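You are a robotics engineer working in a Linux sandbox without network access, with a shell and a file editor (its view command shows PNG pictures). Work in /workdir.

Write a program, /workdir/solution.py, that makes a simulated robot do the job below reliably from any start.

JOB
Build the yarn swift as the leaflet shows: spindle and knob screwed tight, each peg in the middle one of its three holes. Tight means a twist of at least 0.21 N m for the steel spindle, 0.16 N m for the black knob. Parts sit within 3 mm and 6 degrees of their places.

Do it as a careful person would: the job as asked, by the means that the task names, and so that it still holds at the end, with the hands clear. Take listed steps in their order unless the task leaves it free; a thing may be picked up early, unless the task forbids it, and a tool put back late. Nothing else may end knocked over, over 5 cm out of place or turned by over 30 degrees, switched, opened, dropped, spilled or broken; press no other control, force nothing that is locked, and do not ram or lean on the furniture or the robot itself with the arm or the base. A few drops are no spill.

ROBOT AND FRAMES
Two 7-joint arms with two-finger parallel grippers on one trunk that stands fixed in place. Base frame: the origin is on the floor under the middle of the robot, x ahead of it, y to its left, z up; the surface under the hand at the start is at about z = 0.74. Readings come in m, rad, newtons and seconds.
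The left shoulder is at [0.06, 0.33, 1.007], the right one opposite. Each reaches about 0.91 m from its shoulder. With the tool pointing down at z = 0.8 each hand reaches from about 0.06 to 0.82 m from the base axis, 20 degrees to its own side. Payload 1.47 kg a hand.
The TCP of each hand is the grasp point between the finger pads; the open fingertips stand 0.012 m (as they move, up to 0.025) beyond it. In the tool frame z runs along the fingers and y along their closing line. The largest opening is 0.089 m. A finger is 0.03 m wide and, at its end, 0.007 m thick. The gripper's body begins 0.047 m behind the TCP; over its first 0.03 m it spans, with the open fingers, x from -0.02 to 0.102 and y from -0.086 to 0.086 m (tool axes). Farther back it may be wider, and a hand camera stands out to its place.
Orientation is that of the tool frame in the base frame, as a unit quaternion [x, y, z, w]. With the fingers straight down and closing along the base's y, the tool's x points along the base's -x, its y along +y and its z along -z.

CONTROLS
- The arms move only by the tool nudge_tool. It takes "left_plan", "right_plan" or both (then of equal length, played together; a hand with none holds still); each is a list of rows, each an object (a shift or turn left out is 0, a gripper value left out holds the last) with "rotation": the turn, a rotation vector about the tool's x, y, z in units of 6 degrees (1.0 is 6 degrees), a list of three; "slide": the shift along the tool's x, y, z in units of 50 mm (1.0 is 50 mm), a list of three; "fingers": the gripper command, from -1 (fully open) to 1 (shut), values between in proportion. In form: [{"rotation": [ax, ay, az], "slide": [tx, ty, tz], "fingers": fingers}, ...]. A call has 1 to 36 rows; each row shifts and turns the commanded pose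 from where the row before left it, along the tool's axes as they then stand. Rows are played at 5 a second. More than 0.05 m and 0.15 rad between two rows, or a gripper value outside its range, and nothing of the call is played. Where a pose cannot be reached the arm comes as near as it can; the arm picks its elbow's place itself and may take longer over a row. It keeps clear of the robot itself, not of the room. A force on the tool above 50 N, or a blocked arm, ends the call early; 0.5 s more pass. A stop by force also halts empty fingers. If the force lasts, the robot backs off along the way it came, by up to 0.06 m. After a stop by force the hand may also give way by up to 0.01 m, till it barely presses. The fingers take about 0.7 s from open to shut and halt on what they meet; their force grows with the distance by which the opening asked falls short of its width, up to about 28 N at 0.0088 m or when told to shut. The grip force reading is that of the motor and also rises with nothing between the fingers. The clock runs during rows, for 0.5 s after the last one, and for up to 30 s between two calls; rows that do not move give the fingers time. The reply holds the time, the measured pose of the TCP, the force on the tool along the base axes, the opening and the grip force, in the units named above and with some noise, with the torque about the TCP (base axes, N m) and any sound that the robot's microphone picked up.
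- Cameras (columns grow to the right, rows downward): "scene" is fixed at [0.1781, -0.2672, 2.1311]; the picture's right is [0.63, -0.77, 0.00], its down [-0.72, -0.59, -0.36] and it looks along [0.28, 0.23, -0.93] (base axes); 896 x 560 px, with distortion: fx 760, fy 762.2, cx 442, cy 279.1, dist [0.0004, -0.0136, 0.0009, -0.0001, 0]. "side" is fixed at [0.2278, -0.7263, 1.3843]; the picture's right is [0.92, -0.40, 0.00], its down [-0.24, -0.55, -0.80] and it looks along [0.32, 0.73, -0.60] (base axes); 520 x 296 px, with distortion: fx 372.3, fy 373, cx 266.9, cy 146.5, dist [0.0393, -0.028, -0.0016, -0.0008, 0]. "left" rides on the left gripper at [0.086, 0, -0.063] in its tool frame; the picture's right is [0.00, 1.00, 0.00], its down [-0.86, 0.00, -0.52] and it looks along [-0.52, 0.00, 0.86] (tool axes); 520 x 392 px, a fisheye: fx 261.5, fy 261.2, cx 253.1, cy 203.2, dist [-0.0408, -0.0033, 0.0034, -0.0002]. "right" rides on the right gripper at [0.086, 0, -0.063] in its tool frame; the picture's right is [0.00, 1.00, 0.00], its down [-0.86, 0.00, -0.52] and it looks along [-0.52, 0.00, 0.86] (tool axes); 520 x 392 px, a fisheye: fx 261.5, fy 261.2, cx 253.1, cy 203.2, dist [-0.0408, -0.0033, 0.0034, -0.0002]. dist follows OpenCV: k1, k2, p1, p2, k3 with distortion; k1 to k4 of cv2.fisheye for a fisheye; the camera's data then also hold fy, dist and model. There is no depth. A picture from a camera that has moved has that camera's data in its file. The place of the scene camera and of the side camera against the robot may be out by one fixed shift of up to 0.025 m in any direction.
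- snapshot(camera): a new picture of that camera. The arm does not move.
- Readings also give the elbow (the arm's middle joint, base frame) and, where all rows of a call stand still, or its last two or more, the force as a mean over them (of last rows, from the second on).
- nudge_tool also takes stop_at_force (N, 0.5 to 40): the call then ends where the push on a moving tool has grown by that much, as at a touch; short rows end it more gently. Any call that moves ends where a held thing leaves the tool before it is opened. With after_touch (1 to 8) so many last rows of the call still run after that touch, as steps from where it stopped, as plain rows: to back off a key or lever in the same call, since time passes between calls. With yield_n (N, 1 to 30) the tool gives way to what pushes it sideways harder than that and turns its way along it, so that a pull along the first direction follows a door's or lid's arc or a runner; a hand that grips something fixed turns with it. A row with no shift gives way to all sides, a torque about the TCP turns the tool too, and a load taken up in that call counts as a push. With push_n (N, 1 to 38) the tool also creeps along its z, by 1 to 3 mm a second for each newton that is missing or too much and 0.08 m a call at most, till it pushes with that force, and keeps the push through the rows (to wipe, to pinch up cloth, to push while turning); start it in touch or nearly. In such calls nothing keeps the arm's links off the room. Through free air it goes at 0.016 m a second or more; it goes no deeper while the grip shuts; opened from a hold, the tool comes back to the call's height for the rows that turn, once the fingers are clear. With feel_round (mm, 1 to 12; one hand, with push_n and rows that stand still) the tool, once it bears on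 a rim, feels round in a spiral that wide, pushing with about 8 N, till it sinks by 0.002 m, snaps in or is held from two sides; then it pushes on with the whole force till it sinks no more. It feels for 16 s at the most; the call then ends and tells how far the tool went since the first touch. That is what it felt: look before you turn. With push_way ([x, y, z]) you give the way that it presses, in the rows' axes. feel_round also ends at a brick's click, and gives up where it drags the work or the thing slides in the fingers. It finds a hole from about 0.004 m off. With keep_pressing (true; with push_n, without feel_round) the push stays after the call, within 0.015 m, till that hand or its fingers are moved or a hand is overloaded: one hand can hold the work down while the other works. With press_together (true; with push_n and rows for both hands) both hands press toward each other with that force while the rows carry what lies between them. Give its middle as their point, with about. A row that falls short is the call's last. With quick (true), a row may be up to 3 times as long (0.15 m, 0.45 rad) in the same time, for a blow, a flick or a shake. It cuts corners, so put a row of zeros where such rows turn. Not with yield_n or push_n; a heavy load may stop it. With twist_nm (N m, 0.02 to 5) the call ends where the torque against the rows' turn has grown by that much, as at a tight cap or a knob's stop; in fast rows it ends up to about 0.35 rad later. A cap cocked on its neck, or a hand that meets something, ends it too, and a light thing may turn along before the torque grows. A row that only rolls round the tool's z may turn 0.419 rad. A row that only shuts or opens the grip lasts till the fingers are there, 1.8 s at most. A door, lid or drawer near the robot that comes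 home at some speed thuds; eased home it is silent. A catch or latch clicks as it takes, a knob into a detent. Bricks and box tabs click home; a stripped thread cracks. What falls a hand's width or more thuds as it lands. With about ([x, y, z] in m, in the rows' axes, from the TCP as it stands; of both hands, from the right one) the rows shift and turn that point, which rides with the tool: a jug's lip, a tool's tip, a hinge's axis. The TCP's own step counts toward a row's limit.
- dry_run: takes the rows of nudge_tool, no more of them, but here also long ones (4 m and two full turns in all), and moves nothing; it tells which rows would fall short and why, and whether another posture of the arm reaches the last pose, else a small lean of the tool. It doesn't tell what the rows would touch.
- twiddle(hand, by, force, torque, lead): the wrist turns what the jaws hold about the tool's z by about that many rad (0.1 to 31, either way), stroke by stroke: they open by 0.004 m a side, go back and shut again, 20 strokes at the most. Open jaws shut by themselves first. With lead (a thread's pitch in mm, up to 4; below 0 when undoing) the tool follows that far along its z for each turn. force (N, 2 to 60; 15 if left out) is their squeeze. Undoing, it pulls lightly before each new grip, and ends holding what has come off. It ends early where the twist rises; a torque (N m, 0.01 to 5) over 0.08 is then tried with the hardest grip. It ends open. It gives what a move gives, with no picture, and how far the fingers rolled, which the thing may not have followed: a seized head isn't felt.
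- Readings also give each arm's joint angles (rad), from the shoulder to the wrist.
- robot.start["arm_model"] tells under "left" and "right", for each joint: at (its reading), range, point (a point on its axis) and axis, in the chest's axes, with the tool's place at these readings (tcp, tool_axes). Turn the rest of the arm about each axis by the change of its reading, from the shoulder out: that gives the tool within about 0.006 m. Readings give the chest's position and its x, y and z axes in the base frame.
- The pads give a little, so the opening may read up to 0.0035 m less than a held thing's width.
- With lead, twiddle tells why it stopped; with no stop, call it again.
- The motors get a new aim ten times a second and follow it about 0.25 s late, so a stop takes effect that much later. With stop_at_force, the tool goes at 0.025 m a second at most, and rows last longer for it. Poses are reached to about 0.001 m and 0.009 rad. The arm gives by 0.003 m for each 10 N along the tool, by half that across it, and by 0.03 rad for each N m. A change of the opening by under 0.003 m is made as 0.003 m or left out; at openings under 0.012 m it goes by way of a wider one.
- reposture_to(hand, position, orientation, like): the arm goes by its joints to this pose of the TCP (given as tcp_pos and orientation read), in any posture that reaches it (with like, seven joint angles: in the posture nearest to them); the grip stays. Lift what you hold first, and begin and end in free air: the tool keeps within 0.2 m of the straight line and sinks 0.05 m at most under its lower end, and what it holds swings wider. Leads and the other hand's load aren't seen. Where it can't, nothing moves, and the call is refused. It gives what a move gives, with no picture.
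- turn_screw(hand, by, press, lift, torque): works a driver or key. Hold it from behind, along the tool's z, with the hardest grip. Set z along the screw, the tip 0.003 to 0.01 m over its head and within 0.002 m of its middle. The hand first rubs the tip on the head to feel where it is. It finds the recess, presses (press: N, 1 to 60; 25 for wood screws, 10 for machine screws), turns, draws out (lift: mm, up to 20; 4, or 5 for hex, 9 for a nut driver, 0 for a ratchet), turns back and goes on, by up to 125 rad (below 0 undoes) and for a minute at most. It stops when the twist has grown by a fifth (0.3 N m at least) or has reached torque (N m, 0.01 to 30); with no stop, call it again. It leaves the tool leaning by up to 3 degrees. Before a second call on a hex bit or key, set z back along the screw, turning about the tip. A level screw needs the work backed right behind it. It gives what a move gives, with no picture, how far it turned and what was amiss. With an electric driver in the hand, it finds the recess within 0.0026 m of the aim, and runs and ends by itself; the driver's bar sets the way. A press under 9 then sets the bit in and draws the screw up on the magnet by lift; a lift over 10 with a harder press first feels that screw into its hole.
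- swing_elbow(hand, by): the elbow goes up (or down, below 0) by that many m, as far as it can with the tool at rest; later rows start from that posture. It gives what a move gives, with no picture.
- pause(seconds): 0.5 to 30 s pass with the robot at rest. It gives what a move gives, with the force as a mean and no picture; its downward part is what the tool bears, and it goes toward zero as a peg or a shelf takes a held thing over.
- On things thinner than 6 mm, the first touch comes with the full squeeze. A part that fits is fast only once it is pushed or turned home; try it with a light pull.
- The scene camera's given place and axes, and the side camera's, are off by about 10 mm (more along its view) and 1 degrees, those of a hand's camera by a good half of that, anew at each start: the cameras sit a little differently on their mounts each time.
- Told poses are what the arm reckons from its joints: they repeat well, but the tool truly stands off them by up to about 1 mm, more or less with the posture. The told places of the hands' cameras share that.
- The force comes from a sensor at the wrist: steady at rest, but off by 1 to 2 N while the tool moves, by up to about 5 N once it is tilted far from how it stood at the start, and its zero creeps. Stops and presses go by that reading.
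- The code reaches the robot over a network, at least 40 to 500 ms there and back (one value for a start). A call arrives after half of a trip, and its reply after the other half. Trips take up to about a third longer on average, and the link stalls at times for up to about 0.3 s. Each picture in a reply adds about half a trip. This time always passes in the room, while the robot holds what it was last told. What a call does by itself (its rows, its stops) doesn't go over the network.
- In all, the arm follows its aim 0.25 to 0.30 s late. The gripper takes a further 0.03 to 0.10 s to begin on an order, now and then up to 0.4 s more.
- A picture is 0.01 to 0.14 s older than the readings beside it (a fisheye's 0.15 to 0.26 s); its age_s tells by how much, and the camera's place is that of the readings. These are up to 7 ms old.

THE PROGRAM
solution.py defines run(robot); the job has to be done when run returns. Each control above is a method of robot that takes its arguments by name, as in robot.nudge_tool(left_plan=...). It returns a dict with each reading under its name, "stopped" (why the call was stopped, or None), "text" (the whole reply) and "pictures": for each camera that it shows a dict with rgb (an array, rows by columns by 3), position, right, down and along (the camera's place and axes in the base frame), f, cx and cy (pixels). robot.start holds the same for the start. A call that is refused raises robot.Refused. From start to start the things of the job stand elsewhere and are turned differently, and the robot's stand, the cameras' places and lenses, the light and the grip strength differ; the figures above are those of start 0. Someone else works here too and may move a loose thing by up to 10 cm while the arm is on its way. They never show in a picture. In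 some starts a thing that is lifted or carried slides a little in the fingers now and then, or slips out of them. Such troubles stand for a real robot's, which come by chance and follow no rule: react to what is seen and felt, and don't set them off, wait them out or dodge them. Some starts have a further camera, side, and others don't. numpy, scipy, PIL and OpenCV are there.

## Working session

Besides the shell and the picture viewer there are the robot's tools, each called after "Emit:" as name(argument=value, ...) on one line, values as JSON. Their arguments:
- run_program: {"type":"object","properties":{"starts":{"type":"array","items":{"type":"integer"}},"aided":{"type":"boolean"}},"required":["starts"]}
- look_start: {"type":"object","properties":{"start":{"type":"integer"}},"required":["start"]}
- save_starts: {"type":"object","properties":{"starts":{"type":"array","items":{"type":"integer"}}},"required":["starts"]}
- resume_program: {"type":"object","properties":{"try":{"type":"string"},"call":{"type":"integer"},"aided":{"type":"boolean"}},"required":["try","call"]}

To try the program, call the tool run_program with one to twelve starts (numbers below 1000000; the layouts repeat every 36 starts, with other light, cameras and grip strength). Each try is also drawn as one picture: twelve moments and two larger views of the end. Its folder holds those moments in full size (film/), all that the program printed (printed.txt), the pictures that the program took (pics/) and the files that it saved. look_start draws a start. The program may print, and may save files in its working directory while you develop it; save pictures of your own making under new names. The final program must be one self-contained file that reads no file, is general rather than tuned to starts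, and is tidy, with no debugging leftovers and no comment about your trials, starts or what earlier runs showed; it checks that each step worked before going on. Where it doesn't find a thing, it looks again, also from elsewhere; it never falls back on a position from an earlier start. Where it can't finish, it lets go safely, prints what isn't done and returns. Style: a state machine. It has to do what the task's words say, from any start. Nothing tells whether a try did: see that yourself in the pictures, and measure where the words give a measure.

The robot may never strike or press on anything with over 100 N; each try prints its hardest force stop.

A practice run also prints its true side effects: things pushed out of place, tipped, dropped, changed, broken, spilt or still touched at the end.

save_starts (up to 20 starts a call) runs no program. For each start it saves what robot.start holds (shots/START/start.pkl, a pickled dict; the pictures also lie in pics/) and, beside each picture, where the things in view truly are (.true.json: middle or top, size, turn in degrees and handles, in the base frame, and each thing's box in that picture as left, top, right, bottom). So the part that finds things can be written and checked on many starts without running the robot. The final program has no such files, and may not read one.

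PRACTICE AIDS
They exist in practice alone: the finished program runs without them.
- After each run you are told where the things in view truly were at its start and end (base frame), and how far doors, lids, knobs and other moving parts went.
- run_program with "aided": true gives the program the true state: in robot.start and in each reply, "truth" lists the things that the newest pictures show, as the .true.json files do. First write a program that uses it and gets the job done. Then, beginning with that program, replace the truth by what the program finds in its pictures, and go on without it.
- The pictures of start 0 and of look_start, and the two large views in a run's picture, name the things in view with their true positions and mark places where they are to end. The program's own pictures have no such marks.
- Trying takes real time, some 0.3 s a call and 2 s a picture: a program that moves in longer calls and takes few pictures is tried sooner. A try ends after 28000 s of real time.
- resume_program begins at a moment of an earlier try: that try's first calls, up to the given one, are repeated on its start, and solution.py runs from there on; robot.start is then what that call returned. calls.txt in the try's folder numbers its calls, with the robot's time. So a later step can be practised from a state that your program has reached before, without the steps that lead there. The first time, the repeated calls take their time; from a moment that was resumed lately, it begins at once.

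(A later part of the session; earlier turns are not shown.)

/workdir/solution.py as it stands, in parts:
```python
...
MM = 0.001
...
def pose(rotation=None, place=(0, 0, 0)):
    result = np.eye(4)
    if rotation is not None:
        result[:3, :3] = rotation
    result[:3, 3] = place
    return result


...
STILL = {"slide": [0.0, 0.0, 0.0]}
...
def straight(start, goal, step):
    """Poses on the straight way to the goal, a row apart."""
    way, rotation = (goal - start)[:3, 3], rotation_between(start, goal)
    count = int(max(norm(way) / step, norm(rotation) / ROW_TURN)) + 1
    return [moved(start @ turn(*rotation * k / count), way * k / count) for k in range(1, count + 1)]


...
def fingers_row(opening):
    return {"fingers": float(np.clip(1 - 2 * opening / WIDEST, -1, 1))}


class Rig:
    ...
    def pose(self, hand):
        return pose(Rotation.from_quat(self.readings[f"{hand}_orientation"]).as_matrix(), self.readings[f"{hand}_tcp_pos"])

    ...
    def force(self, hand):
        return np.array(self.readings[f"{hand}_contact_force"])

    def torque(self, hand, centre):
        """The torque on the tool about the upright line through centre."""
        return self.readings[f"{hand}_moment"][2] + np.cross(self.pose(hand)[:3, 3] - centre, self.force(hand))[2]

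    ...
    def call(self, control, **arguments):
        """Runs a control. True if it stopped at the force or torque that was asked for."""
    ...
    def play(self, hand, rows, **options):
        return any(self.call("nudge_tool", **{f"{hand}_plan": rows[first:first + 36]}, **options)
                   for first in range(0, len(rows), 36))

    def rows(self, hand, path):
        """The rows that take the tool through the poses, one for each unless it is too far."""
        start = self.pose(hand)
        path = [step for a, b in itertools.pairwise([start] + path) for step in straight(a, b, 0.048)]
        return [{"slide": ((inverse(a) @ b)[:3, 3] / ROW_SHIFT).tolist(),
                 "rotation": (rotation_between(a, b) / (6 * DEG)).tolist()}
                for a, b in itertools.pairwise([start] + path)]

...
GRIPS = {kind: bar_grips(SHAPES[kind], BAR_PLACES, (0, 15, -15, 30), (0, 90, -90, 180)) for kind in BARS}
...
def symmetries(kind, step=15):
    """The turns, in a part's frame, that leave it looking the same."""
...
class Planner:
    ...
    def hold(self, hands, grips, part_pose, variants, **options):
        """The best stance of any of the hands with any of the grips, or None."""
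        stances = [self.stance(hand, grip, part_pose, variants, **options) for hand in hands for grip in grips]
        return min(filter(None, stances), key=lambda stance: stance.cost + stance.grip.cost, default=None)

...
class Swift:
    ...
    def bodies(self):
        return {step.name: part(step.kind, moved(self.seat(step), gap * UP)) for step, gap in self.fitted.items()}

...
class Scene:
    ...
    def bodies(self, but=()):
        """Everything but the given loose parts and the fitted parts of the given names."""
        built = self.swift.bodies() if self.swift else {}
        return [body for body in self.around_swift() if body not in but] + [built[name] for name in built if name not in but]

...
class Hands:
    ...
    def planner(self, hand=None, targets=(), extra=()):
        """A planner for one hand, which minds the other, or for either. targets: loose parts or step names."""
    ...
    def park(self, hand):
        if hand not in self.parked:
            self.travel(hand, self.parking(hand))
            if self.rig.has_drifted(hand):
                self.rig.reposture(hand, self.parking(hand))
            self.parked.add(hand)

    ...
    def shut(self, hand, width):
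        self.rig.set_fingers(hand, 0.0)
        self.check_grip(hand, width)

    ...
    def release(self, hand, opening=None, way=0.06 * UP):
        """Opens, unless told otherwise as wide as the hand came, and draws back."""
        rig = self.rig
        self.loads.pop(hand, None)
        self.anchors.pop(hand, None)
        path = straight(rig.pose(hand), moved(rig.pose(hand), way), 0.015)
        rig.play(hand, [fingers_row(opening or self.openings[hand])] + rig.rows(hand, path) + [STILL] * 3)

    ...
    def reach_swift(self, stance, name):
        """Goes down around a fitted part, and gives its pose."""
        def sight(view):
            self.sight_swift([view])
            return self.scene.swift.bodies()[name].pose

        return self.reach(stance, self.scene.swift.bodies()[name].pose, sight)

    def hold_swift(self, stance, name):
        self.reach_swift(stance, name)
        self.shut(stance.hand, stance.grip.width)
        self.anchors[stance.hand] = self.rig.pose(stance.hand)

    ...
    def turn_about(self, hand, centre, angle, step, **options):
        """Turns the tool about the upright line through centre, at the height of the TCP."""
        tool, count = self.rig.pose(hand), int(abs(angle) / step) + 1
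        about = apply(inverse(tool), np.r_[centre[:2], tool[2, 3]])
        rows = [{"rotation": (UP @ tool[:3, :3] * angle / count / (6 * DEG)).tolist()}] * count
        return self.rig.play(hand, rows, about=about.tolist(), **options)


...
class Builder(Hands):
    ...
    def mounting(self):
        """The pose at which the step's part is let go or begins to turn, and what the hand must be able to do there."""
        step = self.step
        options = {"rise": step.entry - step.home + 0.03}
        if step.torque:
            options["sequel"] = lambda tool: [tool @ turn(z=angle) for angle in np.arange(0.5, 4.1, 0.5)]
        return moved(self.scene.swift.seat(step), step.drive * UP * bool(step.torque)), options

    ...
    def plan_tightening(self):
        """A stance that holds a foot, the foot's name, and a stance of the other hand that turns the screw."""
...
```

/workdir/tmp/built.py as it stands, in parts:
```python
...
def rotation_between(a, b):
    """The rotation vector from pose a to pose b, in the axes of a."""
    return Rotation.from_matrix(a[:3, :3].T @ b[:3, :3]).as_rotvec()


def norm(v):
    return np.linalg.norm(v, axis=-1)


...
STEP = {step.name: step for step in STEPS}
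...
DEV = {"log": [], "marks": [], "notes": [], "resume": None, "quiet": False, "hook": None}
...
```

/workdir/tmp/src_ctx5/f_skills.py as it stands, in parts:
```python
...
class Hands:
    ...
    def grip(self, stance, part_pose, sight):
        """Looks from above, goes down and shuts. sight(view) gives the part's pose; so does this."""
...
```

```bash
cd /workdir; for r in 033_start29 033_start35 033_start39 033_start61 033_start36 033_start48 033_start69 031_start26; do echo == $r; awk '$2 ~ /^t=/{p=0} $2 ~ /^t=/ && $3=="TIGHTEN" && $4=="spindle"{p=1} p' runs/$r/notes.txt | grep  "torque\|grip" | cut -c1-220; done; grep -n "def yaw_note" -A14 dev/*.py
```

```text
== 033_start29
   114 grip 38.10 27.80 [-0.20 -0.30 -0.50]
   119 grip 28.90 28.20 [0.60 0.40 -0.60]
   121 torque 0.29 0.06 14.72 foot=135 spin=53 knob=-129
   123 grip 28.90 28.10 [-0.30 0.50 -0.70]
   125 torque 0.17 0.06 45.11 foot=135 spin=52 knob=-129
   127 grip 28.90 28.10 [-2.7 0.50 0.40]
   129 torque 0.23 0.06 45.84 foot=135 spin=51 knob=-129
   131 grip 28.90 28.10 [-2.8 -0.20 1.0]
   133 torque 0.21 0.06 45.57 foot=135 spin=51 knob=-129
   135 grip 28.90 28.30 [-4.1 0.20 1.2]
   137 torque 0.29 0.06 19.38 foot=135 spin=50 knob=-129
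== 033_start35
   130 grip 38.20 27.80 [-0.30 -0.70 0.40]
   134 grip 28.80 27.90 [0.20 0.40 0.10]
   136 torque 0.29 0.01 10.60 foot=112 spin=-11 knob=-142
   138 grip 29.20 27.50 [-0.10 -0.50 0.90]
   140 torque 0.29 0.01 13.90 foot=112 spin=-12 knob=-142
== 033_start39
   116 grip 38.20 28.20 [1.0 -0.50 0.0]
   121 grip 29.20 27.80 [0.80 0.10 2.0]
   123 torque 0.26 0.09 45.67 foot=-69 spin=-6 knob=-108
   125 grip 29.20 28.00 [1.6 -0.20 2.1]
   127 torque 0.29 0.09 9.25 foot=-69 spin=-7 knob=-108
== 033_start61
   150 grip 38.10 27.90 [-0.30 -0.10 0.50]
   155 grip 28.70 27.90 [0.40 -2.5 0.70]
   157 torque 0.29 -0.05 14.38 foot=-71 spin=-32 knob=121
   159 grip 28.70 27.80 [-1.0 0.0 0.50]
   161 torque 0.29 -0.05 13.20 foot=-71 spin=-33 knob=121
== 033_start36
   115 grip 38.00 27.30 [-0.30 1.0 0.80]
   120 grip 29.00 28.00 [-1.3 -0.30 -0.80]
   122 torque 0.29 -0.16 15.04 foot=28 spin=-58 knob=164
   124 grip 29.00 28.10 [-2.6 -0.40 -0.30]
   126 torque 0.29 -0.16 14.78 foot=28 spin=-59 knob=164
== 033_start48
   92 grip 38.10 27.60 [-0.70 0.60 1.5]
   96 grip 28.80 28.30 [1.0 -0.60 3.2]
   98 torque 0.29 0.15 8.93 foot=-139 spin=18 knob=19
   100 grip 29.10 27.50 [0.60 0.0 0.80]
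   102 torque 0.21 0.15 44.97 foot=-140 spin=16 knob=19
   104 grip 29.10 27.90 [-1.3 0.70 0.70]
   106 torque 0.21 0.15 45.79 foot=-140 spin=15 knob=19
   108 grip 29.10 27.90 [-1.4 1.1 1.3]
   110 torque 0.29 0.15 11.13 foot=-139 spin=16 knob=19
== 033_start69
   130 grip 38.10 28.10 [0.90 0.30 -0.20]
   134 grip 28.80 27.60 [-1.0 0.30 0.80]
   136 torque 0.29 -0.08 5.14 foot=26 spin=-161 knob=92
   138 grip 28.80 28.20 [-1.2 -0.10 0.70]
   140 torque 0.29 -0.08 4.24 foot=26 spin=-161 knob=92
== 031_start26
   123 grip 38.00 24.90 [0.20 0.60 0.20]
   128 grip 29.20 25.00 [0.60 0.70 1.3]
   130 torque 0.26 -0.02 45.45 foot=-142 spin=-60 knob=4
   132 grip 29.20 24.90 [1.4 1.9 0.60]
   134 torque 0.29 -0.02 15.10 foot=-142 spin=-60 knob=4
dev/devtail.py:28:def yaw_note(rig, hand):
dev/devtail.py-29-    if "truth" not in rig.readings: return ""
dev/devtail.py-30-    T = rig.robot.snapshot(camera=hand)["truth"]
dev/devtail.py-31-    return " ".join("%s=%.0f" % (t["name"].split()[-1][:4], t["yaw"]) for t in T if any(k in t["name"] for k in ("spindle", "knob", "walnut foot")))
dev/devtail.py-32-
dev/devtail.py-33-
dev/devtail.py-34-def _freeze(b):
dev/devtail.py-35-    return pickle.dumps(_plain({k: v for k, v in vars(b).items() if k != "rig"} | {"mounts": b.rig.mounts}, {}))
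dev/devtail.py-36-
dev/devtail.py-37-
dev/devtail.py-38-def _plain(o, memo):
dev/devtail.py-39-    if isinstance(o, Shape): return ("@shape", next(k for k, s in SHAPES.items() if s is o))
dev/devtail.py-40-    if isinstance(o, Step): return ("@step", o.name)
dev/devtail.py-41-    if isinstance(o, Enum): return ("@state", o.name)
dev/devtail.py-42-    if isinstance(o, Counter): return ("@counter", [(_plain(k, memo), v) for k, v in o.items()])
```

```bash
cd /workdir; cat dev/devtail.py; cat dev/build.py; cat tmp/e2.py; ls runs/033_start29 | head -20; awk '$2 ~ /^t=/' runs/033_start29/notes.txt | head -50
```

```text
# ---- development wrapper (never in the final program) ----
import pickle, time, traceback, base64, zlib
DEV = {"log": [], "marks": [], "notes": [], "resume": None, "quiet": False, "hook": None}


def _fmt(v):
    if isinstance(v, (float, np.floating)): return "%.2f" % v
    if isinstance(v, np.ndarray): return "[" + " ".join("%.1f" % a if abs(a) >= 1 or a == 0 else "%.2f" % a for a in v.ravel()) + "]"
    return str(v)


def note(*a):
    DEV["notes"].append("   %d " % len(DEV["log"]) + " ".join(map(_fmt, a)))
    if DEV.get("echo"): print(DEV["notes"][-1])


def truth_note(rig, body):
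    """how far the estimate is from the truth (aided runs)"""
    if not DEV["log"]: return
    T = [t for t in DEV["log"][-1][2].get("truth", []) if "centre" in t and body.kind in t["name"] and (body.kind != "peg" or "block" not in t["name"])]
    if T:
        t = min(T, key=lambda t: norm(body.middle - t["centre"])); d = (body.middle - t["centre"]) * 1000
        if norm(d) > 1.6: note("  ERR", body.kind, d, "tilt", t["tilt"], np.degrees(lean(body.pose)))


def yaw_note(rig, hand):
    if "truth" not in rig.readings: return ""
    T = rig.robot.snapshot(camera=hand)["truth"]
    return " ".join("%s=%.0f" % (t["name"].split()[-1][:4], t["yaw"]) for t in T if any(k in t["name"] for k in ("spindle", "knob", "walnut foot")))


def _freeze(b):
    return pickle.dumps(_plain({k: v for k, v in vars(b).items() if k != "rig"} | {"mounts": b.rig.mounts}, {}))


def _plain(o, memo):
    if isinstance(o, Shape): return ("@shape", next(k for k, s in SHAPES.items() if s is o))
    if isinstance(o, Step): return ("@step", o.name)
    if isinstance(o, Enum): return ("@state", o.name)
    if isinstance(o, Counter): return ("@counter", [(_plain(k, memo), v) for k, v in o.items()])
    if isinstance(o, dict): return ("@dict", [(_plain(k, memo), _plain(v, memo)) for k, v in o.items()])
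    if isinstance(o, (list, set, tuple)): return ("@" + type(o).__name__, [_plain(v, memo) for v in o])
    if type(o).__name__ == "View": return None
    if hasattr(o, "__dict__"):
        if id(o) in memo: return ("@ref", memo[id(o)])
        memo[id(o)] = n = len(memo)
        return ("@obj", type(o).__name__, n, _plain(vars(o), memo))
    return o


def _thaw(o, memo):
    if not isinstance(o, tuple): return o
    t = o[0]
    if t == "@shape": return SHAPES[o[1]]
    if t == "@step": return STEP[o[1]]
    if t == "@state": return State[o[1]]
    if t == "@counter": return Counter({_thaw(k, memo): v for k, v in o[1]})
    if t == "@dict": return {_thaw(k, memo): _thaw(v, memo) for k, v in o[1]}
    if t == "@ref": return memo[o[1]]
    if t == "@obj":
        c = globals()[o[1]]
        x = memo[o[2]] = Scene() if c is Scene else object.__new__(c)
        vars(x).update(_thaw(o[3], memo)); return x
    return {"@list": list, "@set": set, "@tuple": tuple}[t](_thaw(v, memo) for v in o[1])


def mark(b, state):
    DEV["marks"].append((len(DEV["log"]), state.name, _freeze(b)))
    if state is not State.NEXT_STEP:
        DEV["notes"].append("%d t=%.0f %s %s" % (len(DEV["log"]), b.rig.readings.get("time_s", 0), state.name, b.step.name))
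        if DEV.get("echo"): print(DEV["notes"][-1])
    if DEV["hook"]: DEV["hook"](b, state)


def restore(robot, blob):
    b = Builder(robot); d = _thaw(pickle.loads(blob), {})
    b.rig.mounts = d.pop("mounts"); vars(b).update(d); return b


class Logger:
    def __init__(s, robot, start): s.robot, s.start, s.Refused = robot, start, robot.Refused
    def __getattr__(s, name):
        def f(**k):
            try: r = getattr(s.robot, name)(**k)
            except s.Refused as e:
                DEV["log"].append((name, k, str(e))); note("REFUSED", name, e); raise
            DEV["log"].append((name, k, r))
            for line in r["text"].split("\n"):
                if any(w in line for w in ("heard", "out of reach", "left the tool", "blocked", "fell short", "kept clear")): note("!!", line[:200])
            return r
        return f


def run(robot):
    t0 = time.time(); start = robot.start
    if DEV["resume"]:
        first, state, blob = pickle.loads(zlib.decompress(base64.b64decode(DEV["resume"])))
        start = {**first, **{k: v for k, v in start.items() if k != "pictures"}}
    try:
        lg = Logger(robot, start)
        if DEV["resume"]:
            lg.start = {**start, **lg.pause(seconds=0.5), "pictures": first["pictures"]}
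            b = restore(lg, blob)
            DEV.get("main", lambda b, s: b.run(s))(b, State[state])
        else: Builder(lg).run()
    except Exception:
        print(traceback.format_exc()[-700:])
    finally:
        print("calls", len(DEV["log"]), "real %.0f" % (time.time() - t0))
        open("notes.txt", "w").write("\n".join(DEV["notes"]) + "\n")
        pickle.dump((start, DEV["log"], DEV["marks"]), open("log.pkl", "wb"))
"""build.py final | dev [extra.py] | resume RUN CALL [extra.py]"""
import sys,glob,re,pickle,zlib,base64
src=''.join(open(f).read() for f in sorted(glob.glob('/workdir/src/[a-z]_*.py')))
mode=sys.argv[1]
if mode=='final': out=''.join(l for l in src.splitlines(True) if not l.rstrip().endswith('#DEV'))
else:
    out=src+open('/workdir/dev/devtail.py').read(); rest=sys.argv[2:]
    if mode=='resume':
        start,log,marks=pickle.load(open(f'/workdir/runs/{rest[0]}/log.pkl','rb'))
        n,state,blob=[m for m in marks if m[0]==int(rest[1])][0]
        first={k:start[k] for k in ('arm_model','chest axes','chest position')}; first['pictures']={h:{k:v for k,v in start['pictures'][h].items() if k!='rgb'} for h in ('left','right')}
        out+='\nDEV["resume"]=%r\n'%base64.b64encode(zlib.compress(pickle.dumps((first,state,blob)))); rest=rest[2:]; calls=open(f'/workdir/runs/{sys.argv[2]}/calls.txt').read().splitlines(); print('resume at',n,state,'-> call',n+len(calls)-len(log))
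    for f in rest: out+='\n'+open(f).read()
open('/workdir/solution.py','w').write(out); compile(out,'solution.py','exec'); print(len(out.splitlines()),'lines')
def main(b, state):
    DEV["echo"]=True
    rig=b.rig; (hand,load),=b.loads.items(); step=b.step; swift=b.scene.swift
    seat, options = b.mounting()
    give = b.planner(hand).stance(hand, load.grip, seat, symmetries(step.kind), False, **options)
    b.hold_arm(OTHER[hand])
    view, goal = b.line_up(hand, step, give.variant)
    tool0 = goal @ inverse(load.body.pose)
    def tr():
        T=rig.robot.snapshot(camera=hand)["truth"]; print([(t["name"][-7:],t["centre"],t["tilt"]) for t in T if any(k in t["name"] for k in("peg","spindle","beech arm"))])
    tr()
    gap=b.peck(hand, goal, step.drive, 2.5, np.zeros(2), True)
    tr()
    for y in (0,-1.5,1.5,-3,3):
        for x in (-3,-1.5,0,1.5,3):
            g=b.peck(hand, goal, gap, 2.5, np.array([x,y])*MM, False)
            print("SCAN",x,y,((inverse(tool0)@rig.pose(hand))[:2,3]*1000).round(1),round(g*1000,1))
    g=b.peck(hand, goal, gap, 2.5, np.zeros(2), True); tr()
    g=b.peck(hand, goal, gap, 15, np.zeros(2), True); tr()
    g=b.peck(hand, goal, gap, 22, np.zeros(2), True); tr()
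DEV["main"]=main
calls.txt
film
film.png
log.pkl
notes.txt
pics
printed.txt
solution.py
0 t=0 SURVEY beech foot
30 t=52 CLEAR_WAY beech foot
40 t=95 FETCH beech foot
45 t=106 MOUNT beech foot
50 t=116 CHECK beech foot
51 t=116 FETCH walnut foot
57 t=129 MOUNT walnut foot
65 t=144 CHECK walnut foot
66 t=144 FETCH spindle
72 t=161 HAND_OVER spindle
83 t=186 MOUNT spindle
90 t=202 SCREW spindle
106 t=266 CHECK spindle
107 t=266 TIGHTEN spindle
141 t=348 FETCH spacer
147 t=364 MOUNT spacer
155 t=381 CHECK spacer
156 t=381 FETCH lower ring
161 t=392 MOUNT lower ring
169 t=409 CHECK lower ring
170 t=409 FETCH beech arm
176 t=424 MOUNT beech arm
184 t=444 CHECK beech arm
185 t=444 FETCH walnut arm
191 t=457 MOUNT walnut arm
199 t=476 CHECK walnut arm
200 t=476 FETCH upper ring
207 t=498 MOUNT upper ring
215 t=515 CHECK upper ring
216 t=515 FETCH knob
221 t=526 MOUNT knob
226 t=536 SCREW knob
244 t=612 CHECK knob
245 t=612 TURN_ARMS knob
254 t=633 TIGHTEN knob
277 t=687 FETCH peg 2
283 t=700 MOUNT peg 2
298 t=730 PRESS peg 2
318 t=768 CHECK peg 2
319 t=768 TURN_ARMS peg 3
327 t=790 FETCH peg 3
332 t=801 MOUNT peg 3
349 t=833 PRESS peg 3
369 t=870 CHECK peg 3
370 t=870 TURN_ARMS peg 4
378 t=892 FETCH peg 4
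383 t=904 MOUNT peg 4
400 t=936 PRESS peg 4
420 t=974 CHECK peg 4
421 t=974 TURN_ARMS peg 1
```

```bash
cd /workdir; cat > tmp/e3.py <<'EOF'
def main(b, state):
    DEV["echo"]=True
    rig=b.rig; step=b.step; swift=b.scene.swift
    def tr(tag, hand):
        T=rig.robot.snapshot(camera=hand)["truth"]
        print(tag,[(t["name"][-7:],t["centre"],t["yaw"],t["tilt"]) for t in T if any(k in t["name"] for k in("spindle","foot"))])
    holder, foot, worker = b.plan_tightening()
    b.park(worker.hand); b.hold_swift(holder, foot)
    hand=worker.hand
    b.reach_swift(worker, step.name); tr("before",hand)
    centre, start = swift.centre, rig.pose(hand)
    zero=rig.torque(hand,centre)
    for k in range(2):
        b.shut(hand, worker.grip.width); tr("shut",hand)
        for j in range(8):
            b.turn_about(hand, centre, -0.1, 0.04); rig.call("pause",seconds=0.6)
            print("T",k,j,round(rig.torque(hand,centre)-zero,3),rig.force(hand),"holder",round(rig.torque(holder.hand,centre),3),rig.force(holder.hand)); tr("  ",hand)
        rig.play(hand, [fingers_row(worker.opening)] + rig.rows(hand, straight(rig.pose(hand), start, 5 * MM)) + [STILL])
    b.release(hand)
    # shaft grip
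    st = b.planner(hand,[step.name]).hold([hand], GRIPS["spindle"][:1], swift.bodies()[step.name].pose, symmetries("spindle"), **b.mounting()[1])
    b.reach_swift(st, step.name); tr("shaft",hand); zero=rig.torque(hand,centre)
    b.shut(hand, st.grip.width)
    for j in range(5):
        b.turn_about(hand, centre, -0.2, 0.04); rig.call("pause",seconds=0.6)
        print("S",j,round(rig.torque(hand,centre)-zero,3),rig.force(hand)); tr("  ",hand)
    for j in range(6):
        b.turn_about(hand, centre, 0.2, 0.04); rig.call("pause",seconds=0.6)
        print("U",j,round(rig.torque(hand,centre)-zero,3),rig.force(hand)); tr("  ",hand)
DEV["main"]=main
EOF
cp solution.py tmp/solution_final_ctx11.py; python3 dev/build.py resume 033_start29 107 tmp/e3.py
```

```text
resume at 107 NEXT_STEP -> call 107
2728 lines
```

Emit:
resume_program(try="033_start29", call=107, aided=true)

```text
start 29: the program ran to its end; ended at 350 s after 68 calls; force stops 0; side effects: sw foot0 is still touched; picture: runs/037_start29/film.png
truly, at the start (base frame, m): beech foot middle [0.398, 0.236, 0.753], turned 112.0 degrees; walnut foot middle [0.603, 0.07, 0.753], turned 104.0 degrees; beech arm middle [0.488, 0.334, 0.749], turned -88.0 degrees; walnut arm middle [0.415, -0.076, 0.749], turned 127.0 degrees; wooden spacer middle [0.602, -0.093, 0.753], turned 156.0 degrees; brass bearing ring middle [0.748, -0.191, 0.744], turned -124.0 degrees; brass bearing ring middle [0.603, -0.224, 0.744], turned 59.0 degrees; wooden peg middle [0.563, 0.407, 0.798], turned 100.0 degrees; wooden peg middle [0.572, 0.358, 0.798], turned 100.0 degrees; wooden peg middle [0.613, 0.416, 0.798], turned 100.0 degrees; wooden peg middle [0.622, 0.367, 0.798], turned 100.0 degrees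; steel spindle middle [0.79, 0.366, 0.751], turned 81.0 degrees; black knob middle [0.487, -0.254, 0.75], turned -129.0 degrees; peg block middle [0.617, 0.391, 0.753], turned -80.0 degrees
truly, at the end (base frame, m): beech foot middle [0.481, 0.01, 0.753], turned 44.0 degrees; walnut foot middle [0.481, 0.01, 0.753], turned 135.0 degrees; beech arm middle [0.488, 0.334, 0.749], turned -88.0 degrees; walnut arm middle [0.414, 0.557, 0.749], turned 180.0 degrees; wooden spacer middle [0.602, -0.093, 0.753], turned 156.0 degrees; brass bearing ring middle [0.748, -0.191, 0.744], turned -124.0 degrees; brass bearing ring middle [0.603, -0.224, 0.744], turned 59.0 degrees; wooden peg middle [0.563, 0.407, 0.798], turned 100.0 degrees; wooden peg middle [0.572, 0.358, 0.798], turned 100.0 degrees; wooden peg middle [0.613, 0.416, 0.798], turned 100.0 degrees; wooden peg middle [0.622, 0.367, 0.798], turned 100.0 degrees; steel spindle middle [0.481, 0.01, 0.799], turned 50.0 degrees; black knob middle [0.487, -0.254, 0.75], turned -129.0 degrees; leaflet middle [0.818, 0.066, 0.873], turned -93.0 degrees; peg block middle [0.617, 0.391, 0.753], turned -80.0 degrees
9], 52.0, 0)]
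   41 grip 29.20 28.00 [-1.9 0.30 0.70]
shut [('ch foot', [0.482, 0.01, 0.753], 45.0, 0), ('ut foot', [0.482, 0.009, 0.753], 136.0, 0), ('spindle', [0.482, 0.01, 0.799], 53.0, 0)]
T 1 0 0.163 [-3.  -0.8  0.6] holder -0.189 [ 3.2  0.2 -0.4]
   [('ch foot', [0.482, 0.01, 0.753], 45.0, 0), ('ut foot', [0.482, 0.01, 0.753], 136.0, 0), ('spindle', [0.482, 0.01, 0.799], 52.0, 0)]
T 1 1 0.174 [-3.  -0.7  0.7] holder -0.214 [ 3.2  0.6 -0.3]
   [('ch foot', [0.482, 0.01, 0.753], 45.0, 0), ('ut foot', [0.482, 0.01, 0.753], 136.0, 0), ('spindle', [0.482, 0.01, 0.799], 52.0, 0)]
T 1 2 0.279 [-2.5 -0.1 -0.5] holder -0.333 [ 3.   0.4 -0.5]
   [('ch foot', [0.482, 0.01, 0.753], 44.0, 0), ('ut foot', [0.482, 0.01, 0.753], 135.0, 0), ('spindle', [0.482, 0.01, 0.799], 51.0, 0)]
T 1 3 0.163 [-3.7 -0.8  0.6] holder -0.271 [ 3.2  1.1 -0.4]
   [('ch foot', [0.482, 0.011, 0.753], 44.0, 0), ('ut foot', [0.482, 0.01, 0.753], 135.0, 0), ('spindle', [0.482, 0.011, 0.799], 51.0, 0)]
T 1 4 0.127 [-4.2 -1.3  0.5] holder -0.247 [ 4.4  1.2 -0.2]
   [('ch foot', [0.483, 0.011, 0.753], 44.0, 0), ('ut foot', [0.483, 0.011, 0.753], 135.0, 0), ('spindle', [0.483, 0.011, 0.799], 51.0, 0)]
T 1 5 0.212 [-3.1 -0.4  0.2] holder -0.284 [ 2.9  0.6 -0.3]
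   [('ch foot', [0.482, 0.01, 0.753], 44.0, 0), ('ut foot', [0.482, 0.01, 0.753], 135.0, 0), ('spindle', [0.482, 0.01, 0.799], 51.0, 0)]
T 1 6 0.279 [-3.7 -1.3  0.1] holder -0.291 [ 3.4  0.7 -0.5]
   [('ch foot', [0.482, 0.011, 0.753], 44.0, 0), ('ut foot', [0.482, 0.01, 0.753], 135.0, 0), ('spindle', [0.482, 0.011, 0.799], 50.0, 0)]
T 1 7 -0.019 [-4.9 -0.9  0.1] holder -0.076 [ 4.6  1.1 -0.5]
   [('ch foot', [0.484, 0.011, 0.753], 45.0, 0), ('ut foot', [0.484, 0.011, 0.753], 136.0, 0), ('spindle', [0.484, 0.011, 0.799], 51.0, 0)]
e 2688, in run
    DEV.get("main", lambda b, s: b.run(s))(b, State[state])
    ~~~~~~~~~~~~~~~~~~~~~~~~~~~~~~~~~~~~~~^^^^^^^^^^^^^^^^^
  File "solution.py", line 2720, in main
    b.reach_swift(st, step.name); tr("shaft",hand); zero=rig.torque(hand,centre)
    ~~~~~~~~~~~~~^^^^^^^^^^^^^^^
  File "solution.py", line 2130, in reach_swift
    return self.reach(stance, self.scene.swift.bodies()[name].pose, sight)
           ~~~~~~~~~~^^^^^^^^^^^^^^^^^^^^^^^^^^^^^^^^^^^^^^^^^^^^^^^^^^^^^
  File "solution.py", line 1883, in reach
    rig, hand, tool = self.rig, stance.hand, stance.tool(part_pose)
                                ^^^^^^^^^^^
AttributeError: 'NoneType' object has no attribute 'hand'

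calls 68 real 125
```

```bash
cd /workdir; grep -v "^ *[0-9]* \(cross\|swift\)" runs/037_start29/printed.txt | cut -c1-200 | head -60
```

```text
   1 tighten plan 3.95 34
   8 grip 38.10 27.70 [-0.90 0.60 0.50]
before [('ch foot', [0.481, 0.01, 0.753], 45.0, 0), ('ut foot', [0.481, 0.01, 0.753], 136.0, 0), ('spindle', [0.481, 0.01, 0.799], 59.0, 0)]
   14 grip 28.90 27.70 [-1.2 0.40 0.0]
shut [('ch foot', [0.482, 0.009, 0.753], 45.0, 0), ('ut foot', [0.482, 0.009, 0.753], 136.0, 0), ('spindle', [0.482, 0.009, 0.799], 59.0, 0)]
T 0 0 0.169 [-1.3 -0.4 -0.3] holder -0.239 [ 1.3 -0.5 -0.5]
   [('ch foot', [0.481, 0.01, 0.753], 44.0, 0), ('ut foot', [0.481, 0.01, 0.753], 135.0, 0), ('spindle', [0.481, 0.01, 0.799], 56.0, 0)]
T 0 1 0.241 [-1.8  0.5  0.1] holder -0.284 [ 1.9 -0.9 -0.4]
   [('ch foot', [0.481, 0.01, 0.753], 44.0, 0), ('ut foot', [0.481, 0.01, 0.753], 135.0, 0), ('spindle', [0.481, 0.01, 0.799], 54.0, 0)]
T 0 2 0.224 [-0.9 -0.4 -0.1] holder -0.27 [ 1.8  0.6 -0.6]
   [('ch foot', [0.481, 0.01, 0.753], 44.0, 0), ('ut foot', [0.481, 0.01, 0.753], 135.0, 0), ('spindle', [0.481, 0.01, 0.799], 53.0, 0)]
T 0 3 0.12 [-2.9 -2.   0.4] holder -0.218 [ 2.8  1.5 -0.3]
   [('ch foot', [0.482, 0.011, 0.753], 44.0, 0), ('ut foot', [0.482, 0.011, 0.753], 135.0, 0), ('spindle', [0.482, 0.011, 0.799], 53.0, 0)]
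T 0 4 0.208 [-2.2 -1.9  0.7] holder -0.182 [ 2.3  1.7 -0.4]
   [('ch foot', [0.482, 0.011, 0.753], 44.0, 0), ('ut foot', [0.482, 0.011, 0.753], 135.0, 0), ('spindle', [0.482, 0.011, 0.799], 53.0, 0)]
T 0 5 0.23 [-2.6 -2.   0.1] holder -0.305 [ 2.5  1.4 -0.4]
   [('ch foot', [0.481, 0.011, 0.753], 44.0, 0), ('ut foot', [0.481, 0.011, 0.753], 135.0, 0), ('spindle', [0.481, 0.011, 0.799], 52.0, 0)]
T 0 6 0.106 [-3.2 -1.6 -0.2] holder -0.128 [ 3.   1.4 -0.3]
   [('ch foot', [0.482, 0.011, 0.753], 44.0, 0), ('ut foot', [0.482, 0.011, 0.753], 135.0, 0), ('spindle', [0.482, 0.011, 0.799], 52.0, 0)]
T 0 7 0.142 [-2.9 -1.9 -0.9] holder -0.213 [ 3.5  1.4 -0.5]
   [('ch foot', [0.483, 0.011, 0.753], 45.0, 0), ('ut foot', [0.483, 0.011, 0.753], 136.0, 0), ('spindle', [0.483, 0.011, 0.799], 52.0, 0)]
   41 grip 29.20 28.00 [-1.9 0.30 0.70]
shut [('ch foot', [0.482, 0.01, 0.753], 45.0, 0), ('ut foot', [0.482, 0.009, 0.753], 136.0, 0), ('spindle', [0.482, 0.01, 0.799], 53.0, 0)]
T 1 0 0.163 [-3.  -0.8  0.6] holder -0.189 [ 3.2  0.2 -0.4]
   [('ch foot', [0.482, 0.01, 0.753], 45.0, 0), ('ut foot', [0.482, 0.01, 0.753], 136.0, 0), ('spindle', [0.482, 0.01, 0.799], 52.0, 0)]
T 1 1 0.174 [-3.  -0.7  0.7] holder -0.214 [ 3.2  0.6 -0.3]
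   [('ch foot', [0.482, 0.01, 0.753], 45.0, 0), ('ut foot', [0.482, 0.01, 0.753], 136.0, 0), ('spindle', [0.482, 0.01, 0.799], 52.0, 0)]
T 1 2 0.279 [-2.5 -0.1 -0.5] holder -0.333 [ 3.   0.4 -0.5]
   [('ch foot', [0.482, 0.01, 0.753], 44.0, 0), ('ut foot', [0.482, 0.01, 0.753], 135.0, 0), ('spindle', [0.482, 0.01, 0.799], 51.0, 0)]
T 1 3 0.163 [-3.7 -0.8  0.6] holder -0.271 [ 3.2  1.1 -0.4]
   [('ch foot', [0.482, 0.011, 0.753], 44.0, 0), ('ut foot', [0.482, 0.01, 0.753], 135.0, 0), ('spindle', [0.482, 0.011, 0.799], 51.0, 0)]
T 1 4 0.127 [-4.2 -1.3  0.5] holder -0.247 [ 4.4  1.2 -0.2]
   [('ch foot', [0.483, 0.011, 0.753], 44.0, 0), ('ut foot', [0.483, 0.011, 0.753], 135.0, 0), ('spindle', [0.483, 0.011, 0.799], 51.0, 0)]
T 1 5 0.212 [-3.1 -0.4  0.2] holder -0.284 [ 2.9  0.6 -0.3]
   [('ch foot', [0.482, 0.01, 0.753], 44.0, 0), ('ut foot', [0.482, 0.01, 0.753], 135.0, 0), ('spindle', [0.482, 0.01, 0.799], 51.0, 0)]
T 1 6 0.279 [-3.7 -1.3  0.1] holder -0.291 [ 3.4  0.7 -0.5]
   [('ch foot', [0.482, 0.011, 0.753], 44.0, 0), ('ut foot', [0.482, 0.01, 0.753], 135.0, 0), ('spindle', [0.482, 0.011, 0.799], 50.0, 0)]
T 1 7 -0.019 [-4.9 -0.9  0.1] holder -0.076 [ 4.6  1.1 -0.5]
   [('ch foot', [0.484, 0.011, 0.753], 45.0, 0), ('ut foot', [0.484, 0.011, 0.753], 136.0, 0), ('spindle', [0.484, 0.011, 0.799], 51.0, 0)]
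e 2688, in run
    DEV.get("main", lambda b, s: b.run(s))(b, State[state])
    ~~~~~~~~~~~~~~~~~~~~~~~~~~~~~~~~~~~~~~^^^^^^^^^^^^^^^^^
  File "solution.py", line 2720, in main
    b.reach_swift(st, step.name); tr("shaft",hand); zero=rig.torque(hand,centre)
    ~~~~~~~~~~~~~^^^^^^^^^^^^^^^
  File "solution.py", line 2130, in reach_swift
    return self.reach(stance, self.scene.swift.bodies()[name].pose, sight)
           ~~~~~~~~~~^^^^^^^^^^^^^^^^^^^^^^^^^^^^^^^^^^^^^^^^^^^^^^^^^^^^^
  File "solution.py", line 1883, in reach
    rig, hand, tool = self.rig, stance.hand, stance.tool(part_pose)
                                ^^^^^^^^^^^
AttributeError: 'NoneType' object has no attribute 'hand'

calls 68 real 125
```

```bash
cd /workdir; cat > tmp/e3.py <<'EOF'
def main(b, state):
    rig=b.rig; swift=b.scene.swift; step=b.step=STEP["knob"]
    def tr(tag, hand):
        T=rig.robot.snapshot(camera=hand)["truth"]
        print(tag,[(t["name"][-7:],t["yaw"]) for t in T if any(k in t["name"] for k in("spindle","foot","knob"))])
    holder, foot, worker = b.plan_tightening()
    b.park(worker.hand); b.hold_swift(holder, foot); print(foot)
    hand=worker.hand
    b.reach_swift(worker, step.name); tr("before",hand)
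    centre, start = swift.centre, rig.pose(hand)
    zero=rig.torque(hand,centre); z2=rig.torque(holder.hand,centre)
    for k in range(2):
        b.shut(hand, worker.grip.width); tr("shut",hand)
        for j in range(8):
            b.turn_about(hand, centre, -0.1, 0.04); rig.call("pause",seconds=0.6)
            t=rig.torque(hand,centre)-zero
            tr("T %d %d %.2f %.2f"%(k,j,t,rig.torque(holder.hand,centre)-z2),hand)
            if t>0.4: return
        rig.play(hand, [fingers_row(worker.opening)] + rig.rows(hand, straight(rig.pose(hand), start, 5 * MM)) + [STILL])
DEV["main"]=main
EOF
python3 dev/build.py resume 033_start29 254 tmp/e3.py
```

```text
resume at 254 NEXT_STEP -> call 254
2718 lines
```

Emit:
resume_program(try="033_start29", call=254, aided=true)

```text
start 29: the program ran to its end; ended at 701 s after 63 calls; force stops 0; side effects: sw foot1 is still touched; sw arm1 is still touched; picture: runs/038_start29/film.png
truly, at the start (base frame, m): beech foot middle [0.398, 0.236, 0.753], turned 112.0 degrees; walnut foot middle [0.603, 0.07, 0.753], turned 104.0 degrees; beech arm middle [0.488, 0.334, 0.749], turned -88.0 degrees; walnut arm middle [0.415, -0.076, 0.749], turned 127.0 degrees; wooden spacer middle [0.602, -0.093, 0.753], turned 156.0 degrees; brass bearing ring middle [0.748, -0.191, 0.744], turned -124.0 degrees; brass bearing ring middle [0.603, -0.224, 0.744], turned 59.0 degrees; wooden peg middle [0.563, 0.407, 0.798], turned 100.0 degrees; wooden peg middle [0.572, 0.358, 0.798], turned 100.0 degrees; wooden peg middle [0.613, 0.416, 0.798], turned 100.0 degrees; wooden peg middle [0.622, 0.367, 0.798], turned 100.0 degrees; steel spindle middle [0.79, 0.366, 0.751], turned 81.0 degrees; black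 knob middle [0.487, -0.254, 0.75], turned -129.0 degrees; peg block middle [0.617, 0.391, 0.753], turned -80.0 degrees
truly, at the end (base frame, m): beech foot middle [0.484, 0.011, 0.753], turned 24.0 degrees; walnut foot middle [0.484, 0.011, 0.753], turned 115.0 degrees; beech arm middle [0.484, 0.01, 0.825], turned 50.0 degrees; walnut arm middle [0.484, 0.01, 0.825], turned 141.0 degrees; wooden spacer middle [0.484, 0.011, 0.795], turned 132.0 degrees; brass bearing ring middle [0.484, 0.011, 0.838], turned -151.0 degrees; wooden peg middle [0.563, 0.407, 0.798], turned 100.0 degrees; wooden peg middle [0.572, 0.358, 0.798], turned 100.0 degrees; wooden peg middle [0.613, 0.416, 0.798], turned 100.0 degrees; wooden peg middle [0.622, 0.367, 0.798], turned 100.0 degrees; steel spindle middle [0.484, 0.011, 0.799], turned -23.0 degrees; black knob middle [0.484, 0.011, 0.853], turned -68.0 degrees; leaflet middle [0.818, 0.066, 0.873], turned -93.0 degrees; peg block middle [0.617, 0.391, 0.753], turned -80.0 degrees
walnut foot
before [('ch foot', 25.0), ('ut foot', 116.0), ('spindle', 31.0), ('ck knob', -1.0)]
shut [('ch foot', 25.0), ('ut foot', 116.0), ('spindle', 32.0), ('ck knob', -1.0)]
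T 0 0 0.06 -0.15 [('ch foot', 25.0), ('ut foot', 116.0), ('spindle', 26.0), ('ck knob', -7.0)]
T 0 1 0.05 -0.15 [('ch foot', 25.0), ('ut foot', 116.0), ('spindle', 20.0), ('ck knob', -12.0)]
T 0 2 0.07 -0.19 [('ch foot', 25.0), ('ut foot', 116.0), ('spindle', 15.0), ('ck knob', -18.0)]
T 0 3 0.07 -0.15 [('ch foot', 25.0), ('ut foot', 116.0), ('spindle', 10.0), ('ck knob', -22.0)]
T 0 4 0.06 -0.15 [('ch foot', 25.0), ('ut foot', 116.0), ('spindle', 10.0), ('ck knob', -22.0)]
T 0 5 0.09 -0.13 [('ch foot', 25.0), ('ut foot', 116.0), ('spindle', 9.0), ('ck knob', -24.0)]
T 0 6 0.09 -0.22 [('ch foot', 25.0), ('ut foot', 116.0), ('spindle', 6.0), ('ck knob', -29.0)]
T 0 7 0.09 -0.23 [('ch foot', 25.0), ('ut foot', 116.0), ('spindle', 3.0), ('ck knob', -34.0)]
shut [('ch foot', 25.0), ('ut foot', 116.0), ('spindle', 3.0), ('ck knob', -34.0)]
T 1 0 0.07 -0.13 [('ch foot', 25.0), ('ut foot', 115.0), ('spindle', 3.0), ('ck knob', -35.0)]
T 1 1 0.12 -0.15 [('ch foot', 24.0), ('ut foot', 115.0), ('spindle', 2.0), ('ck knob', -36.0)]
T 1 2 0.13 -0.14 [('ch foot', 24.0), ('ut foot', 115.0), ('spindle', -1.0), ('ck knob', -41.0)]
T 1 3 0.09 -0.23 [('ch foot', 24.0), ('ut foot', 115.0), ('spindle', -2.0), ('ck knob', -47.0)]
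T 1 4 0.11 -0.24 [('ch foot', 24.0), ('ut foot', 115.0), ('spindle', -8.0), ('ck knob', -52.0)]
T 1 5 0.16 -0.26 [('ch foot', 24.0), ('ut foot', 115.0), ('spindle', -13.0), ('ck knob', -58.0)]
T 1 6 0.14 -0.30 [('ch foot', 24.0), ('ut foot', 115.0), ('spindle', -18.0), ('ck knob', -63.0)]
T 1 7 0.15 -0.28 [('ch foot', 24.0), ('ut foot', 115.0), ('spindle', -23.0), ('ck knob', -68.0)]
calls 63 real 199
```

View /workdir/runs/038_start29/film.png

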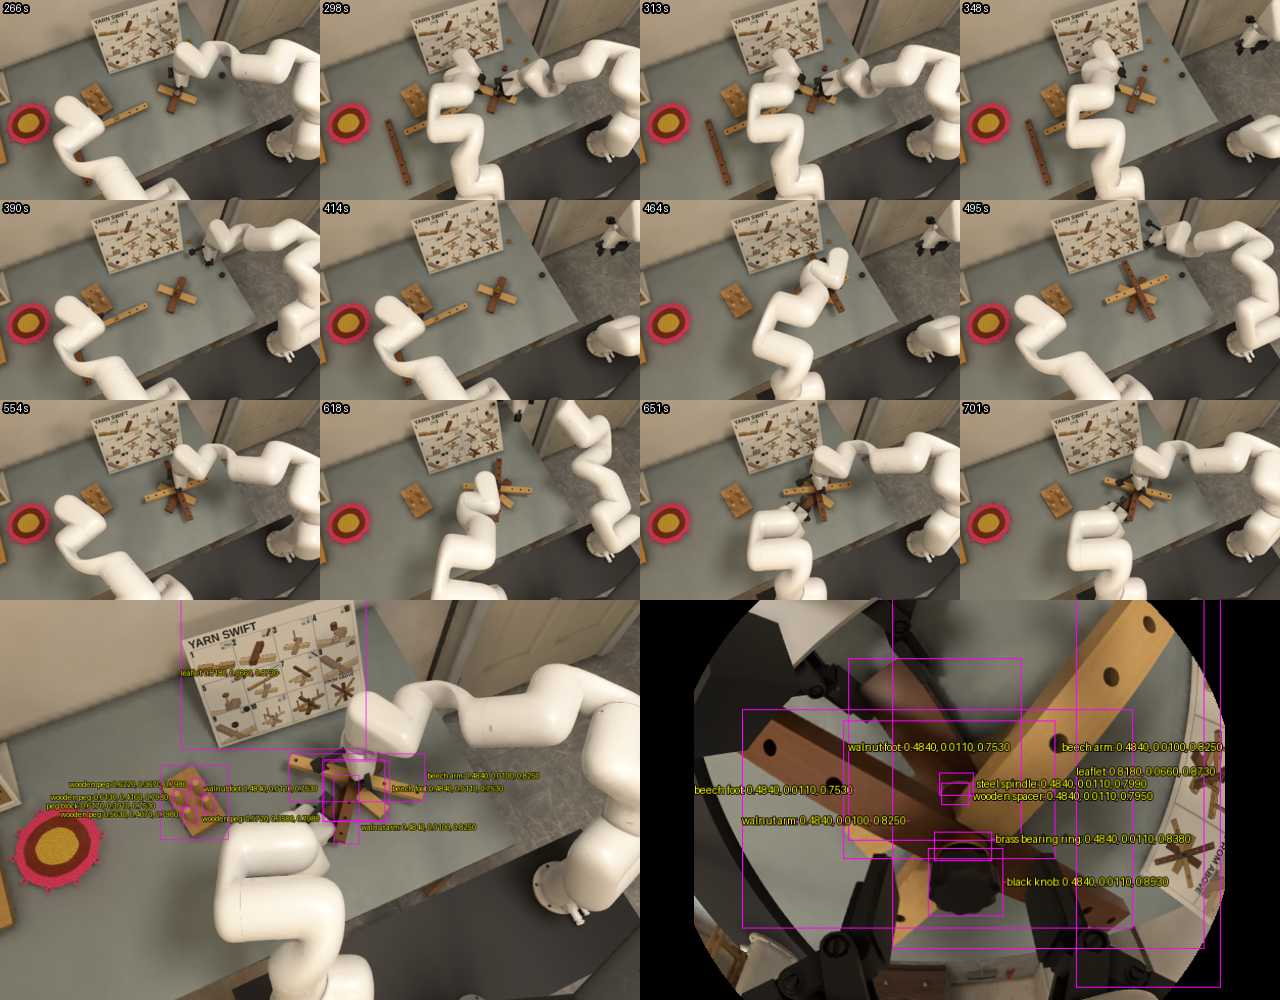

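```bash
cd /workdir; cat > tmp/e3.py <<'EOF'
def main(b, state):
    rig=b.rig; swift=b.scene.swift; step=b.step=STEP["knob"]
    def tr(tag, hand):
        T={t["name"]:t["yaw"] for t in rig.robot.snapshot(camera=hand)["truth"] if "yaw" in t}
        f=T["walnut foot"]; w=lambda a:int((a+180)%360-180)
        print(tag,"sp",w(f-T["steel spindle"]-85),"kn",w(T["steel spindle"]-T["black knob"]-32),"arm",w(T["beech arm"]-f),"foot",f)
    holder, foot, worker = b.plan_tightening()
    b.park(worker.hand); b.hold_swift(holder, foot); print(foot)
    hand=worker.hand
    b.reach_swift(worker, step.name); tr("before",hand)
    centre, start = swift.centre, rig.pose(hand)
    for th in (0.1,0.15,0.2,0.2,0.25,0.25,0.3,0.3,0.35,0.35,0.4,0.4):
        rig.call("pause",seconds=1); zero=rig.torque(hand,centre); z2=rig.torque(holder.hand,centre)
        b.shut(hand, worker.grip.width)
        s=b.turn_about(hand, centre, -0.7, 0.02, twist_nm=th)
        a=np.degrees(norm(rotation_between(start, rig.pose(hand))))
        t=rig.torque(hand,centre)-zero; h=rig.torque(holder.hand,centre)-z2; F=rig.force(hand)
        rig.call("pause",seconds=1); t2=rig.torque(hand,centre); h2=rig.torque(holder.hand,centre)
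        rig.play(hand, [fingers_row(worker.opening)]); rig.call("pause",seconds=1)
        tr("th %.2f %d %4.1f | %.2f %.2f | %.2f %.2f %s"%(th,s,a,t,h,t2-rig.torque(hand,centre),h2-rig.torque(holder.hand,centre),F),hand)
        rig.play(hand, rig.rows(hand, straight(rig.pose(hand), start, 5 * MM)) + [STILL])
DEV["main"]=main
EOF
python3 dev/build.py resume 033_start29 254 tmp/e3.py
```

```text
resume at 254 NEXT_STEP -> call 254
2720 lines
```

Emit:
resume_program(try="033_start29", call=254, aided=true)

```text
start 29: the program ran to its end; ended at 800 s after 107 calls; force stops 0; side effects: sw foot1 is still touched; picture: runs/039_start29/film.png
truly, at the start (base frame, m): beech foot middle [0.398, 0.236, 0.753], turned 112.0 degrees; walnut foot middle [0.603, 0.07, 0.753], turned 104.0 degrees; beech arm middle [0.488, 0.334, 0.749], turned -88.0 degrees; walnut arm middle [0.415, -0.076, 0.749], turned 127.0 degrees; wooden spacer middle [0.602, -0.093, 0.753], turned 156.0 degrees; brass bearing ring middle [0.748, -0.191, 0.744], turned -124.0 degrees; brass bearing ring middle [0.603, -0.224, 0.744], turned 59.0 degrees; wooden peg middle [0.563, 0.407, 0.798], turned 100.0 degrees; wooden peg middle [0.572, 0.358, 0.798], turned 100.0 degrees; wooden peg middle [0.613, 0.416, 0.798], turned 100.0 degrees; wooden peg middle [0.622, 0.367, 0.798], turned 100.0 degrees; steel spindle middle [0.79, 0.366, 0.751], turned 81.0 degrees; black knob middle [0.487, -0.254, 0.75], turned -129.0 degrees; peg block middle [0.617, 0.391, 0.753], turned -80.0 degrees
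truly, at the end (base frame, m): beech foot middle [0.484, 0.011, 0.753], turned 23.0 degrees; walnut foot middle [0.484, 0.011, 0.753], turned 114.0 degrees; beech arm middle [0.484, 0.011, 0.825], turned 49.0 degrees; walnut arm middle [0.484, 0.011, 0.825], turned 141.0 degrees; wooden spacer middle [0.485, 0.011, 0.795], turned 135.0 degrees; brass bearing ring middle [0.484, 0.011, 0.838], turned -152.0 degrees; wooden peg middle [0.563, 0.407, 0.798], turned 100.0 degrees; wooden peg middle [0.572, 0.358, 0.798], turned 100.0 degrees; wooden peg middle [0.613, 0.416, 0.798], turned 100.0 degrees; wooden peg middle [0.622, 0.367, 0.798], turned 100.0 degrees; steel spindle middle [0.484, 0.011, 0.799], turned -20.0 degrees; black knob middle [0.484, 0.011, 0.853], turned -65.0 degrees; leaflet middle [0.818, 0.066, 0.873], turned -93.0 degrees; peg block middle [0.617, 0.391, 0.753], turned -80.0 degrees
walnut foot
before sp 0 kn 0 arm -43 foot 116.0
th 0.10 1  3.0 | 0.02 -0.23 | 0.02 -0.10 [ 0.5 -0.3 -0.2] sp 3 kn 0 arm -45 foot 116.0
th 0.15 1  6.7 | -0.05 0.05 | -0.01 0.13 [ 0.  -0.2 -0.1] sp 9 kn 1 arm -52 foot 116.0
th 0.20 1 10.3 | -0.06 0.21 | -0.04 0.05 [ 0.1 -0.1 -0.1] sp 19 kn 1 arm -62 foot 116.0
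th 0.20 1  1.6 | -0.04 0.08 | -0.03 0.00 [ 0.  -0.2  0. ] sp 20 kn 1 arm -63 foot 115.0
th 0.25 1  5.6 | -0.03 0.22 | -0.04 -0.03 [ 0.4  0.  -0.1] sp 24 kn 3 arm -65 foot 116.0
th 0.25 1  4.7 | -0.05 -0.04 | -0.03 -0.02 [ 0.4 -0.2  0.2] sp 24 kn 4 arm -64 foot 115.0
th 0.30 1 13.5 | -0.11 0.12 | -0.04 0.15 [ 0.1  0.3 -0.2] sp 29 kn 7 arm -64 foot 115.0
th 0.30 1 19.5 | -0.08 0.08 | -0.05 -0.13 [ 0.   0.  -0.1] sp 32 kn 10 arm -65 foot 115.0
th 0.35 1 28.6 | -0.01 -0.09 | -0.02 0.01 [ 0.4  0.1 -0.1] sp 38 kn 13 arm -65 foot 115.0
th 0.35 1  4.6 | 0.02 -0.10 | 0.01 0.04 [-0.1  0.2 -0.2] sp 43 kn 12 arm -65 foot 115.0
th 0.40 1  2.8 | 0.03 0.12 | 0.01 0.00 [0.1 0.4 0. ] sp 44 kn 13 arm -65 foot 114.0
th 0.40 1  5.2 | -0.05 0.00 | -0.05 0.09 [ 0.   0.2 -0.1] sp 49 kn 13 arm -65 foot 114.0
calls 107 real 427
```

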